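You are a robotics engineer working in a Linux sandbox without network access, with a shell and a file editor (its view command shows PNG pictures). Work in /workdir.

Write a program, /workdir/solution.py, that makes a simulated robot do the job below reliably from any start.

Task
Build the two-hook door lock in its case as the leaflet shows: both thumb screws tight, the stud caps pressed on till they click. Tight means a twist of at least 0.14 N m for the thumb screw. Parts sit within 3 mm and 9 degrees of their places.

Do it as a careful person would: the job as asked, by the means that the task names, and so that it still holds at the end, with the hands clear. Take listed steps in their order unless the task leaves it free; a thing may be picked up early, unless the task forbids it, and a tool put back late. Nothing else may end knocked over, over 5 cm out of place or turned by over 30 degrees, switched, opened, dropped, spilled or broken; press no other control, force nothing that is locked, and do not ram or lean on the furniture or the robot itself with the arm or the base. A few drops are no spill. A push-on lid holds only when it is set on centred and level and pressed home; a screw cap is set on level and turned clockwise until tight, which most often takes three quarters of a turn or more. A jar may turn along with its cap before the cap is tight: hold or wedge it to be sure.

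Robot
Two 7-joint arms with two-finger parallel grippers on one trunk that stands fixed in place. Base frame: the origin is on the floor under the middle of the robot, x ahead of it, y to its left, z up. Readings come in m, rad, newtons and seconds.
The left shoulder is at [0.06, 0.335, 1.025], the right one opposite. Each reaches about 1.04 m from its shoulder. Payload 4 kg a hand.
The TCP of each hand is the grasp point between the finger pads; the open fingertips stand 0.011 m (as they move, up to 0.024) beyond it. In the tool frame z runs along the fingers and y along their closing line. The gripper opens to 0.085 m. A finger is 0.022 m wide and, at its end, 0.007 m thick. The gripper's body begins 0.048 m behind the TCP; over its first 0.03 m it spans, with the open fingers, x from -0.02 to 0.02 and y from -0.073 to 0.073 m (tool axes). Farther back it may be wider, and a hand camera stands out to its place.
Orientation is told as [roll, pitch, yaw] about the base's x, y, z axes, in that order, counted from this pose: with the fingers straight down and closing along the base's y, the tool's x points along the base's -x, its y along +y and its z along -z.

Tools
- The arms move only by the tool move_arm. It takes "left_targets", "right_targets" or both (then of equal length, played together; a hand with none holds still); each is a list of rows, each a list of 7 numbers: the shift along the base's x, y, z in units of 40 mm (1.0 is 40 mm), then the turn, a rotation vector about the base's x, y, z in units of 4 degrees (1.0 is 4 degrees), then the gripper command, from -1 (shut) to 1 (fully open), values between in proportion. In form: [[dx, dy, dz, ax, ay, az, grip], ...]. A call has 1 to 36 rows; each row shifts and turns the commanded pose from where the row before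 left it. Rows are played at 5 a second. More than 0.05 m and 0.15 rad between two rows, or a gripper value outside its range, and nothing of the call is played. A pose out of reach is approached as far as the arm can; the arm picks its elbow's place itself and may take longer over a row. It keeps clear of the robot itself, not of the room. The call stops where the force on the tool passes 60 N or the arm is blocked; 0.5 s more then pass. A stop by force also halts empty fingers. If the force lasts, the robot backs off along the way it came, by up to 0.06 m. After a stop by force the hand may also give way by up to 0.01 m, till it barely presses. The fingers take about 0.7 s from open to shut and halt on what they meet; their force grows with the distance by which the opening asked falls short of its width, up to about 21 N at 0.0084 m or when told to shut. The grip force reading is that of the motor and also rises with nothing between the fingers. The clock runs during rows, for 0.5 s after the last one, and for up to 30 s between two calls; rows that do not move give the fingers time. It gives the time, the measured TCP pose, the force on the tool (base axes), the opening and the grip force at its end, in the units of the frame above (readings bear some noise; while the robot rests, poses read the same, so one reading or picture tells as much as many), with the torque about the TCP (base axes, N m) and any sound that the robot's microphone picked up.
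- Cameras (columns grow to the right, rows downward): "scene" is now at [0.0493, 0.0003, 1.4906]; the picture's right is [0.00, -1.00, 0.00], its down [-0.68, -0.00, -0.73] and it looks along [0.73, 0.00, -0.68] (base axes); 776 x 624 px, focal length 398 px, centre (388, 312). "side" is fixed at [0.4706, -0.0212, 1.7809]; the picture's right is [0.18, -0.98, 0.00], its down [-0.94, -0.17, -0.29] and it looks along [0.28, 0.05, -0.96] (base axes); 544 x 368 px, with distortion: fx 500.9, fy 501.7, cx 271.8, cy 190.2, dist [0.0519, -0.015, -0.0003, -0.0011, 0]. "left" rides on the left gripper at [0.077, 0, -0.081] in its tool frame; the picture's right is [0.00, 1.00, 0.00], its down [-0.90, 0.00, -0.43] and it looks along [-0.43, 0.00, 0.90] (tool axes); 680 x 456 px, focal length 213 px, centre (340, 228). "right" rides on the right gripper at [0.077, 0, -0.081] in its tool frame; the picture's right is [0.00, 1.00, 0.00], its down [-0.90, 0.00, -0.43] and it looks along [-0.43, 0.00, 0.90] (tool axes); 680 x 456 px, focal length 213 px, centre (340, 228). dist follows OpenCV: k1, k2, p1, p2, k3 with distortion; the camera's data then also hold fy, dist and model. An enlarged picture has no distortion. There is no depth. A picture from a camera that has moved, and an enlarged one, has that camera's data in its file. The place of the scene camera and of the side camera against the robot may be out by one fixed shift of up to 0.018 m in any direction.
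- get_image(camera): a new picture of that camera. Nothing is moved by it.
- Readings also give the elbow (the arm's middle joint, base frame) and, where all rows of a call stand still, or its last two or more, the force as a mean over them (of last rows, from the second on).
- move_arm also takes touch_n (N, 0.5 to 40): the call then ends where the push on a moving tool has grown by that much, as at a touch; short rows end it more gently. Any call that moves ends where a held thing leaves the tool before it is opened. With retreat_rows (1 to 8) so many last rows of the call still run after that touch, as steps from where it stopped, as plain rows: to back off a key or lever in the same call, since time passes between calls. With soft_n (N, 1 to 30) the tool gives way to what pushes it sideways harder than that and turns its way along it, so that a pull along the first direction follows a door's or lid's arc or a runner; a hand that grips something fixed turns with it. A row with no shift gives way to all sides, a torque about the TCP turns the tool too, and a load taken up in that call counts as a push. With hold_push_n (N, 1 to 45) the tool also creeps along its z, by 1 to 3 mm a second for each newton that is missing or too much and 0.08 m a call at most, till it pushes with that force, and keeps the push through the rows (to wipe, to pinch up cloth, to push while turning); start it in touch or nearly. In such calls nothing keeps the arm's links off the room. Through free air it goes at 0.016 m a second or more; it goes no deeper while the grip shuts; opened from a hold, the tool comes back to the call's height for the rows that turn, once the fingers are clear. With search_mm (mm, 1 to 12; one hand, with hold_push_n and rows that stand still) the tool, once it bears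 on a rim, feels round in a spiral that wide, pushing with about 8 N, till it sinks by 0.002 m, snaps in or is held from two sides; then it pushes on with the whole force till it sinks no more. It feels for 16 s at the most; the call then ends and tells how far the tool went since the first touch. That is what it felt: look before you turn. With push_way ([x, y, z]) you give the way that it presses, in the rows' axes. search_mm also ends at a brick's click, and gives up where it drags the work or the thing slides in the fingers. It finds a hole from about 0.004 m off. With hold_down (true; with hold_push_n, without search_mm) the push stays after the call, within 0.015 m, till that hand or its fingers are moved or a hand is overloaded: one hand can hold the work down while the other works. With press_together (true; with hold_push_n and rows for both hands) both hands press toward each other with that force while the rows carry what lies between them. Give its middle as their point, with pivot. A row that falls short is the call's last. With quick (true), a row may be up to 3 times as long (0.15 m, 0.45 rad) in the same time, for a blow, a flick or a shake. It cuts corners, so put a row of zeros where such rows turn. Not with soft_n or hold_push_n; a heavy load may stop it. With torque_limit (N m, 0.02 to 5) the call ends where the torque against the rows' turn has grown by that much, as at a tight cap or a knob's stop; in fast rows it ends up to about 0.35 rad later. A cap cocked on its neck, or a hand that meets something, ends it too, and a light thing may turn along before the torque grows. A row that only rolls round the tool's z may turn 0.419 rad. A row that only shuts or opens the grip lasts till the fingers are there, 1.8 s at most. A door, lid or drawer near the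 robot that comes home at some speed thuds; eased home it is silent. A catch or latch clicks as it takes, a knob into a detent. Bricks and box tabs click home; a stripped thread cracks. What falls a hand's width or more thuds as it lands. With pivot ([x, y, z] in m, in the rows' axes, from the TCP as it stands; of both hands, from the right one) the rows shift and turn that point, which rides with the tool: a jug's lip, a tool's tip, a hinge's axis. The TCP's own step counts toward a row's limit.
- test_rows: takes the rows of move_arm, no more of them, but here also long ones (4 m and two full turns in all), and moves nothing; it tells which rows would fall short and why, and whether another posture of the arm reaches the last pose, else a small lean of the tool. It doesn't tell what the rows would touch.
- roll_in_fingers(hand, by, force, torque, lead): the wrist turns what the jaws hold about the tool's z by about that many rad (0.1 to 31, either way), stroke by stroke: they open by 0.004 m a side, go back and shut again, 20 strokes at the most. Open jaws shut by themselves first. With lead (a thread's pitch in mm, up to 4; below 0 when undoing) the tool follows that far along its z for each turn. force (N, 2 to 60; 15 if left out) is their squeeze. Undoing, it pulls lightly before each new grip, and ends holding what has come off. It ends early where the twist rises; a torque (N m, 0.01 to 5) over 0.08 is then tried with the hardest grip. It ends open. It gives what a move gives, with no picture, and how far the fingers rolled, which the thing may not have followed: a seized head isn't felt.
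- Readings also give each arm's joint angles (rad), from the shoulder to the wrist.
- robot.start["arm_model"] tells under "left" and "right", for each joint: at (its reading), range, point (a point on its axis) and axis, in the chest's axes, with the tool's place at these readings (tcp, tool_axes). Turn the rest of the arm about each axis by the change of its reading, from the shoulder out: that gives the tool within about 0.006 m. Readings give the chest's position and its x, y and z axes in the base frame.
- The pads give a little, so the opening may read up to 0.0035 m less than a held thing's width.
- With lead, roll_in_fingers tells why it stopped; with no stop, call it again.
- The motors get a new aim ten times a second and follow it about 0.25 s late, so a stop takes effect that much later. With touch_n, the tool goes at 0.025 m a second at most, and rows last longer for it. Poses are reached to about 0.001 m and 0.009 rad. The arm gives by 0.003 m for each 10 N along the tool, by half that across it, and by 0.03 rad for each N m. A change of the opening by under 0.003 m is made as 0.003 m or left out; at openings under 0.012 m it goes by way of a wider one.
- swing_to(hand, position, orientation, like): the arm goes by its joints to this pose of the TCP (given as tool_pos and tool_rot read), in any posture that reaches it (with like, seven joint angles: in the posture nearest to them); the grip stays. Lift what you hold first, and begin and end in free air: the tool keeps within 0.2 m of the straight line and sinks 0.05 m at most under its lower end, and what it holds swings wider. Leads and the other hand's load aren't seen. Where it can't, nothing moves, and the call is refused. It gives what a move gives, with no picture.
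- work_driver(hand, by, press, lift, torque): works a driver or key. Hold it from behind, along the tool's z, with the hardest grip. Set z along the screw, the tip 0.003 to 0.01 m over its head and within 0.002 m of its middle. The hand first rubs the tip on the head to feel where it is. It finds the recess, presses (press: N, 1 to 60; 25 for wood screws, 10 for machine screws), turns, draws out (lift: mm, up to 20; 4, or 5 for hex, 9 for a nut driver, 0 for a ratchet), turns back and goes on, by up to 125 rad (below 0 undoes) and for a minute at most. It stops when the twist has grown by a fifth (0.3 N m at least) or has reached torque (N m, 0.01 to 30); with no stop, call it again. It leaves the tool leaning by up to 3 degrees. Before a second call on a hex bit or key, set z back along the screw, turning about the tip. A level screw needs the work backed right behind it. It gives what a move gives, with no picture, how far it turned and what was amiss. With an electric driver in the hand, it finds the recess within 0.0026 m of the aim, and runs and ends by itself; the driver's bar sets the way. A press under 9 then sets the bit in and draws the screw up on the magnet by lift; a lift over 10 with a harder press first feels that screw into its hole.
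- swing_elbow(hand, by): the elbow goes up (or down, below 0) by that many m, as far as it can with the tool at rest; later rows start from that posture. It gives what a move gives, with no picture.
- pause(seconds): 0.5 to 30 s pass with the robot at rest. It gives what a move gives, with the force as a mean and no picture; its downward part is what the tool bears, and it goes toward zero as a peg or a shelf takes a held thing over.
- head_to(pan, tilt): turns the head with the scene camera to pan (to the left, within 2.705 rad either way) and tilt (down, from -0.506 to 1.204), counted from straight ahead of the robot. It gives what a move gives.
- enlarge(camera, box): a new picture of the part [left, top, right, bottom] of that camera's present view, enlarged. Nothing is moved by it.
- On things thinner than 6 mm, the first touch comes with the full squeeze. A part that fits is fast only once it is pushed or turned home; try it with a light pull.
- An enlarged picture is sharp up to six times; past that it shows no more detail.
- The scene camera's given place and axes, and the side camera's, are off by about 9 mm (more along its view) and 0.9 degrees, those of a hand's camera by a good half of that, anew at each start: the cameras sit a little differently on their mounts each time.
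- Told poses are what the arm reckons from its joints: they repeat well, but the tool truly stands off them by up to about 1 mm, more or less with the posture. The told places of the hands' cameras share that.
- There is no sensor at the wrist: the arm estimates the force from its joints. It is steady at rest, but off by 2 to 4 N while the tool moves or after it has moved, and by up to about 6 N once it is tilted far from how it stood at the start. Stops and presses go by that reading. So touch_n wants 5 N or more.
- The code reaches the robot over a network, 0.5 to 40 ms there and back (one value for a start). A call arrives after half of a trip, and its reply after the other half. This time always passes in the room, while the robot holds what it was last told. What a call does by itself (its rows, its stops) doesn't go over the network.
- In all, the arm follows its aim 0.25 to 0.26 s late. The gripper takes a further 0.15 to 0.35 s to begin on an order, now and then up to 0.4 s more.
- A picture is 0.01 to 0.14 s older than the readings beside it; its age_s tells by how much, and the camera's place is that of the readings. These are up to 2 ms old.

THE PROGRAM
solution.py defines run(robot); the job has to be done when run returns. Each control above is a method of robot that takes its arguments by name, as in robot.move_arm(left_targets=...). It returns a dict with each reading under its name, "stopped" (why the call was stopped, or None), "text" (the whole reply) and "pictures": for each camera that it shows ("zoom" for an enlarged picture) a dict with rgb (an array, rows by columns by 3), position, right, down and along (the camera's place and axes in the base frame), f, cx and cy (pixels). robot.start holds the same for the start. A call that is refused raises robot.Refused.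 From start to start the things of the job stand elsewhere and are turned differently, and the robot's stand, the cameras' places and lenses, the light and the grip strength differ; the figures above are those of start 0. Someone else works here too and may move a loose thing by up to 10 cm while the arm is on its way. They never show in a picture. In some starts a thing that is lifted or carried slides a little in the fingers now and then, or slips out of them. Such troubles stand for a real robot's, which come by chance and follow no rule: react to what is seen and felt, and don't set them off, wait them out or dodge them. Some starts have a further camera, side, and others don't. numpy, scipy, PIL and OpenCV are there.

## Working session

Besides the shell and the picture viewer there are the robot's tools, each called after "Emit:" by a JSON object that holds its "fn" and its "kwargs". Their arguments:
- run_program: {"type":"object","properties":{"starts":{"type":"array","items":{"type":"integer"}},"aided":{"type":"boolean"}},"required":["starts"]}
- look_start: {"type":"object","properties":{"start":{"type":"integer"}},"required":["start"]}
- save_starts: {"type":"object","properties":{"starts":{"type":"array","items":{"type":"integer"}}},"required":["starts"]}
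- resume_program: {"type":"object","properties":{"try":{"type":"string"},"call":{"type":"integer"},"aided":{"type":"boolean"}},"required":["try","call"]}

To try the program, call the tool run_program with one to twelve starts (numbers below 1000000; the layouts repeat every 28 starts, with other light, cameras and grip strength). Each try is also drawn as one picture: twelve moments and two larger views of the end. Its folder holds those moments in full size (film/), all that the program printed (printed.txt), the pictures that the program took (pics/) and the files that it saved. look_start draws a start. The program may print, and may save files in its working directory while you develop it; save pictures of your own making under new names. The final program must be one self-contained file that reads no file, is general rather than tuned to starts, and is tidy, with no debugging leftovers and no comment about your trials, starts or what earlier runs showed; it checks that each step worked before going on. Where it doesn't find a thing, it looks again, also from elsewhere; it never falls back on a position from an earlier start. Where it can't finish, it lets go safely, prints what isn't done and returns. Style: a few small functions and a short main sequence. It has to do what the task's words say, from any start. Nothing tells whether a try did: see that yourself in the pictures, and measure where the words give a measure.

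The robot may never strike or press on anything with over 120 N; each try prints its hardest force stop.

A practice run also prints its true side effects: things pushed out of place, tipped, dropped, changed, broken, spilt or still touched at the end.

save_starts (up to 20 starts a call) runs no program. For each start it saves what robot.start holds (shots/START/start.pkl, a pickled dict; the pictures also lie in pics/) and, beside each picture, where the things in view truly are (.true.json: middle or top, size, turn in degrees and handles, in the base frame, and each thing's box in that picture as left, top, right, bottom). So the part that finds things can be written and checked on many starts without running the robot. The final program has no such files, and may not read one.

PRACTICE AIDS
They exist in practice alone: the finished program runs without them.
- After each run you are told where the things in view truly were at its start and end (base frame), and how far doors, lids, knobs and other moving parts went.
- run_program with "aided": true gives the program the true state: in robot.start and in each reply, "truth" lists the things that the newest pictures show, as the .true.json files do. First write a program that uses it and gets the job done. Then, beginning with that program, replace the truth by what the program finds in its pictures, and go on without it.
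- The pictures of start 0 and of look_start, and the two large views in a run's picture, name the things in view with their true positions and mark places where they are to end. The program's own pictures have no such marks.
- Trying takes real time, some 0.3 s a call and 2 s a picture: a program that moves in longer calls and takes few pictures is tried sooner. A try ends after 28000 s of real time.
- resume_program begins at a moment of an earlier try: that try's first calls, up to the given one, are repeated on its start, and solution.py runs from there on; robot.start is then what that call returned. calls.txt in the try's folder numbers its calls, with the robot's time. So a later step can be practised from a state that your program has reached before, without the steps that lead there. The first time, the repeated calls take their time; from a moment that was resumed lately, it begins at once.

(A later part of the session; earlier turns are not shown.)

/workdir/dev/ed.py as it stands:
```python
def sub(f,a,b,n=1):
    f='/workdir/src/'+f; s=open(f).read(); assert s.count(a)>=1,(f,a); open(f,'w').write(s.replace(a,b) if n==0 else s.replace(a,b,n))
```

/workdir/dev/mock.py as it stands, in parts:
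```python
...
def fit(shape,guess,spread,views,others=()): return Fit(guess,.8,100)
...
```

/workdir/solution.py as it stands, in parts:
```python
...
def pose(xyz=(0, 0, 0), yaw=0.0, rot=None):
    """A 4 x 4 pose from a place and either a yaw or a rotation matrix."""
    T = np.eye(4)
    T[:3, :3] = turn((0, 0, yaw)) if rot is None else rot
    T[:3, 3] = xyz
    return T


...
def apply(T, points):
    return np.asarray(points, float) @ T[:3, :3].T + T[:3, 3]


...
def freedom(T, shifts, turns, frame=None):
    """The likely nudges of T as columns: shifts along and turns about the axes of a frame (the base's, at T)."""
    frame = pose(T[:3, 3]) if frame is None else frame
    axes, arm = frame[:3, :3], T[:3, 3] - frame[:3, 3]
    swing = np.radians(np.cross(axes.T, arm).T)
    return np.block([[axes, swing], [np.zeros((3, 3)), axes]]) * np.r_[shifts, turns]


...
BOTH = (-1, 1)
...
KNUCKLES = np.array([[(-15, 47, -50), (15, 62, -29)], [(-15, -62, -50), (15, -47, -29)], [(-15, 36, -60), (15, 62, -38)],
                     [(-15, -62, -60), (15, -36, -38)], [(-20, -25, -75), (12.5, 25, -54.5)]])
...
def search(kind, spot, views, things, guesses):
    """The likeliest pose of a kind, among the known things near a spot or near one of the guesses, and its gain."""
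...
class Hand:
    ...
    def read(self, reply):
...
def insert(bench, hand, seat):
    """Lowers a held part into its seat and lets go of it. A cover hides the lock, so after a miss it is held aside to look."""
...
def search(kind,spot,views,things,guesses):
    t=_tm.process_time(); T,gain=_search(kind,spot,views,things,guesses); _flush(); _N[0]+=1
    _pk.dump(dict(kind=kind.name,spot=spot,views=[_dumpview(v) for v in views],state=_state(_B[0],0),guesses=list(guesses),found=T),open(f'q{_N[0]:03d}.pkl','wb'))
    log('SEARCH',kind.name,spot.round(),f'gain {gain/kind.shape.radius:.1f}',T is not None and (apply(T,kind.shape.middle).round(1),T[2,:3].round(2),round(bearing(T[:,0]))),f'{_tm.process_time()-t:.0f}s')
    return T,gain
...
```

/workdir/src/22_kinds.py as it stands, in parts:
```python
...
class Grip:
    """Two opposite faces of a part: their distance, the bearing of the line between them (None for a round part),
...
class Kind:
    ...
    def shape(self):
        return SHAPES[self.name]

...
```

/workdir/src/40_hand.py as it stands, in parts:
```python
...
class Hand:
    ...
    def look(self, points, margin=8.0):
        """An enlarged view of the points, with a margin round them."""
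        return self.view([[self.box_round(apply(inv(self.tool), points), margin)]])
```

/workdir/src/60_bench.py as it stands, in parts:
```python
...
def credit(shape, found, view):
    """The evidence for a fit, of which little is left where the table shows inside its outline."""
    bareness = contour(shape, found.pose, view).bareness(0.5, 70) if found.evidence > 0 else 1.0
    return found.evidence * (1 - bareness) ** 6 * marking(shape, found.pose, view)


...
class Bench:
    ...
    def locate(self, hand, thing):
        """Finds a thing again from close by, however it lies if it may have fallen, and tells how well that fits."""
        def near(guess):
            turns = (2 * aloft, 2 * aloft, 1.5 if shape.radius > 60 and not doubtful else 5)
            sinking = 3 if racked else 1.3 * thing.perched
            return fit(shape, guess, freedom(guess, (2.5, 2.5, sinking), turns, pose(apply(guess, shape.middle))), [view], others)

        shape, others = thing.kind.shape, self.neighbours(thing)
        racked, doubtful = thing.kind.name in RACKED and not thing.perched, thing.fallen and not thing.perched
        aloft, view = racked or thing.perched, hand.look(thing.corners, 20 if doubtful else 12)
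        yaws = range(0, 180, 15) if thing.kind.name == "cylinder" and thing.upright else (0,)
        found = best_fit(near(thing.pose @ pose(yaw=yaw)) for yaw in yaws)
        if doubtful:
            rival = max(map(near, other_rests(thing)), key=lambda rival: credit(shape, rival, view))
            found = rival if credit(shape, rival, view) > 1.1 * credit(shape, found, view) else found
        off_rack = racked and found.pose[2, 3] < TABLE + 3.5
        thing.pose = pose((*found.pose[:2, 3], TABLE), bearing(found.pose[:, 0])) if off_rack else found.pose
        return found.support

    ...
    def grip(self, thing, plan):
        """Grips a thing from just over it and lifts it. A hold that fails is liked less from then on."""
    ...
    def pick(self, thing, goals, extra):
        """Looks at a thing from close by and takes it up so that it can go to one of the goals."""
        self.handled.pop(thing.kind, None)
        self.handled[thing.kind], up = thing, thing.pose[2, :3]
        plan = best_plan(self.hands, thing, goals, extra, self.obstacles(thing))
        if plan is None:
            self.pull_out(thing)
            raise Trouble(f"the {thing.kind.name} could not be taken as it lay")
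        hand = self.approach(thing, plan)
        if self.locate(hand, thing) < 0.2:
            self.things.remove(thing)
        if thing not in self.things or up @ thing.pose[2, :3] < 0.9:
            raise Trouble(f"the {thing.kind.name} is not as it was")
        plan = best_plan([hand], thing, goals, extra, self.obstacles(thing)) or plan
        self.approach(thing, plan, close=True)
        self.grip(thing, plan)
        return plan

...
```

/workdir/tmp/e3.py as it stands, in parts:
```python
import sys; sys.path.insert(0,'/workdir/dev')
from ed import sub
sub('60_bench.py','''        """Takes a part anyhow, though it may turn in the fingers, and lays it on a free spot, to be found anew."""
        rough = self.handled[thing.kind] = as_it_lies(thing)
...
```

```bash
cd /workdir; python - <<'EOF'
import sys; sys.path.insert(0,'/workdir/dev')
from ed import sub
sub('60_bench.py','''            found = rival if credit(shape, rival, view) > 1.1 * credit(shape, found, view) else found
''','''            found = rival if credit(shape, rival, view) > max(1.0, 1.1 * credit(shape, found, view)) else found
''')
sub('60_bench.py','''        if self.locate(hand, thing) < 0.2:
''','''        if self.locate(hand, thing) < (0.2 if thing.upright else 0.1):
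''')
EOF
./build.sh; awk 'length>125{print FILENAME": "FNR": "length}' src/*.py; grep -nE " +$" src/*.py | head; python -m pyflakes solution.py 2>&1 | head; python - <<'EOF'
import ast,re,collections
s=open('/workdir/solution.py').read(); t=ast.parse(s)
names=[n.name for n in ast.walk(t) if isinstance(n,(ast.FunctionDef,ast.ClassDef))]+[x.id for n in t.body if isinstance(n,ast.Assign) for tg in n.targets for x in ast.walk(tg) if isinstance(x,ast.Name)]
print([n for n in names if len(re.findall(r'\b'+n+r'\b',s))<2]); print(len(s.splitlines()))
print([l for l in s.splitlines() if re.search(r'\bprint\(|open\(|pickle|trial|start \d',l)])
EOF
cat src/10_geometry.py | sed -n 1,120p
```

```text
src/22_kinds.py: 89: 127
src/40_hand.py: 39: 128
src/50_plan.py: 92: 126
src/60_bench.py: 237: 130
src/60_bench.py: 380: 127
src/70_job.py: 90: 127
python3.13: No module named pyflakes
[]
2207
['            print(f"Trouble: {trouble}.")', '    print("Not done: " + ", ".join(step[0] for step in steps) + "." if steps else "The lock is built.")']
# ---------------------------------------------------------------- poses and solids

def pose(xyz=(0, 0, 0), yaw=0.0, rot=None):
    """A 4 x 4 pose from a place and either a yaw or a rotation matrix."""
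    T = np.eye(4)
    T[:3, :3] = turn((0, 0, yaw)) if rot is None else rot
    T[:3, 3] = xyz
    return T


def turn(vector):
    return Rotation.from_rotvec(np.array(vector, float), degrees=True).as_matrix()


def turn_vector(rot):
    return Rotation.from_matrix(rot[:3, :3]).as_rotvec(degrees=True)


def apply(T, points):
    return np.asarray(points, float) @ T[:3, :3].T + T[:3, 3]


def placed(poses, points):
    """The points as each of many poses places them."""
    return points @ poses[:, :3, :3].transpose(0, 2, 1) + poses[:, None, :3, 3]


def nudge(T, step):
    """T shifted by step[:3] and turned about its own origin by step[3:]."""
    return pose(T[:3, 3] + step[:3], rot=turn(step[3:]) @ T[:3, :3])


def offset(T, origin):
    """The step that nudges origin to T."""
    return np.r_[T[:3, 3] - origin[:3, 3], turn_vector(T[:3, :3] @ origin[:3, :3].T)]


def freedom(T, shifts, turns, frame=None):
    """The likely nudges of T as columns: shifts along and turns about the axes of a frame (the base's, at T)."""
    frame = pose(T[:3, 3]) if frame is None else frame
    axes, arm = frame[:3, :3], T[:3, 3] - frame[:3, 3]
    swing = np.radians(np.cross(axes.T, arm).T)
    return np.block([[axes, swing], [np.zeros((3, 3)), axes]]) * np.r_[shifts, turns]


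def unit(v):
    return v / np.maximum(norm(v, axis=-1, keepdims=True), 1e-9)


def arccos(value):
    return np.degrees(np.arccos(np.clip(value, -1, 1)))


def righting(up):
    """The least turn that makes a direction point straight up."""
    return turn(arccos(up[2]) * (unit(np.cross(up, Z)) if norm(up[:2]) > 1e-6 else X))


def batched(function, items, size):
    """A function's values for many items, worked out a few at a time to spare memory."""
    return np.concatenate([function(items[k:k + size]).astype(np.float32) for k in range(0, len(items) or 1, size)])


def heading(degrees):
    return np.array([np.cos(np.radians(degrees)), np.sin(np.radians(degrees))])


def bearing(v):
    return np.degrees(np.arctan2(v[1], v[0]))


def circle(r, x=0.0, y=0.0, corners=28):
    return heading(np.arange(corners) * 360 / corners).T * r + (x, y)


def rectangle(x0, x1, y0, y1, r=0.0):
    (x0, x1), (y0, y1) = sorted((x0, x1)), sorted((y0, y1))
    corners = np.array([(x1 - r, y1 - r), (x0 + r, y1 - r), (x0 + r, y0 + r), (x1 - r, y0 + r)])
    if not r:
        return corners
    return np.array([c + r * heading(90 * k + a) for k, c in enumerate(corners) for a in (0, 30, 60, 90)])


def mirrored(half):
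    """A whole outline from its half at x >= 0."""
    return np.array(list(half) + [(-x, y) for x, y in half[::-1] if x])


def box_crossing(low, high, points, way):
    """How far along its way each point's ray enters and leaves a box."""
    cuts = np.stack([(low - points) / (way + 1e-9), (high - points) / (way + 1e-9)])
    return np.maximum(cuts.min(0).max(-1), 0.5), cuts.max(0).min(-1)


class Solid:
    """An outline drawn out from low to high along an axis, whose place in the outline z then takes.

    top and foot are (height, inset) of a taper at that end; a hole takes material away and shows one rim."""

    def __init__(self, outline, low, high, top=None, foot=None, hole=False, rim=UPPER, along="z"):
        outline = np.array(outline, float)
        x, y = outline.T
        if (np.sum(x * np.roll(y, -1) - y * np.roll(x, -1)) < 0) != hole:
            outline = outline[::-1]
        outward = unit(np.roll(outline, -1, 0) - outline)[:, ::-1] * (1, -1)
        before = np.roll(outward, 1, 0)
        mitre = (outward + before) / (1 + np.sum(outward * before, 1))[:, None]
        levels = [(low, foot[1]), (low + foot[0], 0)] if foot else [(low, 0)]
        levels += [(high - top[0], 0), (high, top[1])] if top else [(high, 0)]
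        self.rings = np.array([np.c_[outline - mitre * inset, np.full(len(x), z)] for z, inset in levels])
        self.hole, self.rim, self.axes = hole, rim, {"x": [2, 1, 0], "y": [0, 2, 1], "z": [0, 1, 2]}[along]

    def edges(self):
        """The edges as (start, end, normal of one face, normal of the other)."""
        here, ahead = self.rings, np.roll(self.rings, -1, 1)
        sides = unit(np.cross(ahead[:-1] - here[:-1], here[1:] - here[:-1]))
        cap = np.broadcast_to((0.0, 0.0, 1.0), here[:1].shape)
        faces = np.concatenate([-cap, sides, cap])
        around = np.stack([here, ahead, faces[:-1], faces[1:]], 2)
        upright = np.stack([here[:-1], here[1:], sides, np.roll(sides, 1, 1)], 2)
```

```bash
cd /workdir && cat build.sh && wc -l src/*.py solution.py && awk 'length>125 {print FILENAME":"FNR": "$0}' src/*.py
```

```text
#!/bin/sh
# build.sh [extra dev files...] : joins src/*.py (and any dev additions) into solution.py
cd /workdir && python - "$@" <<'PY'
import glob,sys
open('solution.py','w').write('\n\n'.join(open(f).read().strip('\n')+'\n' for f in sorted(glob.glob('src/*.py'))+sys.argv[1:]))
PY
python -m py_compile solution.py
    17 src/00_head.py
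   213 src/10_geometry.py
   102 src/20_parts.py
   147 src/22_kinds.py
    34 src/25_gripper.py
   228 src/30_vision.py
   227 src/35_survey.py
   102 src/37_search.py
   252 src/40_hand.py
   235 src/50_plan.py
   404 src/60_bench.py
   224 src/70_job.py
  2207 solution.py
  4392 total
src/22_kinds.py:89:          (Grip(4, 90, (-22, 22), (0, 18), 7, (0, -18)), *(Grip(20, 0, (-10, 10), (0, 12), 8, (92 * s, -2), 15) for s in BOTH)),
src/40_hand.py:39:     views = [View(p["rgb"].astype(np.float32), p["f"], (p["cx"] - 0.5, p["cy"] - 0.5), mount, here, KNUCKLES) for p in pictures]
src/50_plan.py:92:         for across, shift, tilt in itertools.product(bearings, set(grip.shift * np.linspace(-1, 1, 5)), range(-180, 180, 10)):
src/60_bench.py:237:             return fit(shape, guess, freedom(guess, (2.5, 2.5, sinking), turns, pose(apply(guess, shape.middle))), [view], others)
src/60_bench.py:380:         """Puts the nearest loose part aside if it is such parts that keep the hands from a thing, and tells whether it did."""
src/70_job.py:90:     """Lowers a held part into its seat and lets go of it. A cover hides the lock, so after a miss it is held aside to look."""
```

```bash
cd /workdir && sed -n 86,92p src/22_kinds.py; echo ----; sed -n 36,41p src/40_hand.py; echo ----; sed -n 88,96p src/50_plan.py; echo ----; sed -n 230,240p src/60_bench.py; echo ----; sed -n 378,383p src/60_bench.py; echo ----; sed -n 88,92p src/70_job.py; cat dev/ed.py
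```

```text
         ((0, -0.13, 0.99), (0.96, 0.28, 0), (-0.99, -0.14, 0)), 2.5),
    Kind("bar", 1, "brass", 180, 8, (Grip(13, 90, (-40, 40), (0, 6), 8), flat_grip(6, 6)), (Y,)),
    Kind("faceplate", 1, "grey", 360, 26,
         (Grip(4, 90, (-22, 22), (0, 18), 7, (0, -18)), *(Grip(20, 0, (-10, 10), (0, 12), 8, (92 * s, -2), 15) for s in BOTH)),
         (-Y,)),
    Kind("cover", 1, "grey", 360, 8,
         (Grip(58, 90, (-40, 40), (0, 3), 8), *(Grip(6, 14 * s, (-1, 1), (3, 25), 0, (62 * s, 16), 8) for s in BOTH)),
----
def fit_mount(mount, pictures, shift):
    """The pose of a hand's camera in the tool's frame, about a shift from a guess, going by pictures of the open fingers."""
    here = np.eye(4)
    views = [View(p["rgb"].astype(np.float32), p["f"], (p["cx"] - 0.5, p["cy"] - 0.5), mount, here, KNUCKLES) for p in pictures]
    found = fit(OPEN_FINGERS, here, freedom(here, [shift] * 3, [0.6] * 3), views)
    return Fit(inv(found.pose) @ mount, found.support)
----
        bearings = range(0, 360, ROUND) if grip.across is None else (grip.across, grip.across + 180)
        (u0, u1), (z0, z1) = grip.span, grip.heights
        patch = np.mgrid[u0:u1 + 0.1, :1, z0:z1 + 0.1:0.5].reshape(3, -1).T
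        boxes = gripper_boxes(grip.width + 1.5, grip.width + APPROACH, slack=2.0)
        for across, shift, tilt in itertools.product(bearings, set(grip.shift * np.linspace(-1, 1, 5)), range(-180, 180, 10)):
            frame = pose(rot=turn(grip.roll * Y)) @ pose((*grip.centre, 0), across - 90)
            pinch = tool_pose(0, 0, (z0 + min(z1, z0 + 14)) / 2, 0, tilt) @ pose((shift, 0, 8 - fingertip(grip.width)))
            hold = Hold(grip, frame @ pinch, apply(frame, patch), patch[:, 0], grip.cost + abs(shift) / 30)
            if any((rest @ hold.tool)[2, 2] < -0.45 for rest in kind.rests):
----
            self.things.append(thing)

    def locate(self, hand, thing):
        """Finds a thing again from close by, however it lies if it may have fallen, and tells how well that fits."""
        def near(guess):
            turns = (2 * aloft, 2 * aloft, 1.5 if shape.radius > 60 and not doubtful else 5)
            sinking = 3 if racked else 1.3 * thing.perched
            return fit(shape, guess, freedom(guess, (2.5, 2.5, sinking), turns, pose(apply(guess, shape.middle))), [view], others)

        shape, others = thing.kind.shape, self.neighbours(thing)
        racked, doubtful = thing.kind.name in RACKED and not thing.perched, thing.fallen and not thing.perched
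----

    def make_room(self, thing):
        """Puts the nearest loose part aside if it is such parts that keep the hands from a thing, and tells whether it did."""
        gaps = {other: cdist(other.skin[::5], thing.skin[::5]).min() for other in self.loose
                if other is not thing and other.kind.grips}
        near = [other for other in gaps if gaps[other] < 70]
----

def insert(bench, hand, seat):
    """Lowers a held part into its seat and lets go of it. A cover hides the lock, so after a miss it is held aside to look."""
    load, kind, hand.heard = hand.load, hand.load.thing.kind, ""
    for k, aim in enumerate(AIMS):
def sub(f,a,b,n=1):
    f='/workdir/src/'+f; s=open(f).read(); assert s.count(a)>=1,(f,a); open(f,'w').write(s.replace(a,b) if n==0 else s.replace(a,b,n))
```

```bash
cd /workdir && cp -r src tmp/src_v38 && python - <<'E'
import sys; sys.path.insert(0,'dev')
from ed import sub
sub('22_kinds.py','(0, -18)), *(Grip(20, 0, (-10, 10), (0, 12), 8, (92 * s, -2), 15) for s in BOTH)),\n         (-Y,)),','(0, -18)),\n          *(Grip(20, 0, (-10, 10), (0, 12), 8, (92 * s, -2), 15) for s in BOTH)), (-Y,)),')
sub('40_hand.py','mount, here, KNUCKLES) for p in pictures]','mount, here, KNUCKLES)\n             for p in pictures]')
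sub('50_plan.py','''        for across, shift, tilt in itertools.product(bearings, set(grip.shift * np.linspace(-1, 1, 5)), range(-180, 180, 10)):''','''        shifts = set(grip.shift * np.linspace(-1, 1, 5))
        for across, shift, tilt in itertools.product(bearings, shifts, range(-180, 180, 10)):''')
sub('60_bench.py','''            return fit(shape, guess, freedom(guess, (2.5, 2.5, sinking), turns, pose(apply(guess, shape.middle))), [view], others)''','''            middle = pose(apply(guess, shape.middle))
            return fit(shape, guess, freedom(guess, (2.5, 2.5, sinking), turns, middle), [view], others)''')
sub('60_bench.py','"""Puts the nearest loose part aside if it is such parts that keep the hands from a thing, and tells whether it did."""','"""Puts the nearest loose part aside if such parts keep the hands from a thing, and tells whether it did."""')
sub('70_job.py','"""Lowers a held part into its seat and lets go of it. A cover hides the lock, so after a miss it is held aside to look."""','"""Lowers a held part into its seat and lets go. A cover hides the lock, so after a miss it is held aside to look."""')
E
sed -n 82,100p src/50_plan.py; ./build.sh && time python dev/mock.py 2 2>&1 | tail -8; cp solution.py tmp/solution_v38_plain.py
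```

```text
@cache
def holds_of(kind):
    holds = []
    for grip in (*kind.grips, *corner_grips(kind), *end_grips(kind)):
        bearings = range(0, 360, ROUND) if grip.across is None else (grip.across, grip.across + 180)
        (u0, u1), (z0, z1) = grip.span, grip.heights
        patch = np.mgrid[u0:u1 + 0.1, :1, z0:z1 + 0.1:0.5].reshape(3, -1).T
        boxes = gripper_boxes(grip.width + 1.5, grip.width + APPROACH, slack=2.0)
        shifts = set(grip.shift * np.linspace(-1, 1, 5))
        for across, shift, tilt in itertools.product(bearings, shifts, range(-180, 180, 10)):
            frame = pose(rot=turn(grip.roll * Y)) @ pose((*grip.centre, 0), across - 90)
            pinch = tool_pose(0, 0, (z0 + min(z1, z0 + 14)) / 2, 0, tilt) @ pose((shift, 0, 8 - fingertip(grip.width)))
            hold = Hold(grip, frame @ pinch, apply(frame, patch), patch[:, 0], grip.cost + abs(shift) / 30)
            if any((rest @ hold.tool)[2, 2] < -0.45 for rest in kind.rests):
                hold.tool = hold.backed(max(0, overreach(hold.tool, boxes, kind.shape.skin, 0) + 1))
                holds += [hold] * bool(hold.looseness(0) < np.inf)
    return holds
The lock is built.
2 site [ 700. -150.] 90 case:r62/0/4>TABLE plun:r12/0/2 dete:r16/0/1 guid:r18/0/2 guid:r18/0/2 hub:r34.8/0/3 hook:r22/0/2 hook:l22/20/6 bar:r13/-20/5 face:r4/0/1 cove:l58/-3/7>TABLE cove:r58/0/4 scre:r19.8/0/1 scre:r19.8/-10/4 back:r48/0/1 spin:r8/10/3 leve:r19/0/1 cyli:r17/20/4 hand:r14/0/1 cap:r14/0/1 cap:r14/-10/4 robot 739s cpu 24s {('plunger', 4), ('case', 0), ('stand', 'spindle'), ('case', 'screw'), ('detent', 1)}
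real	0m24.234s
user	0m23.962s
sys	0m0.408s
```

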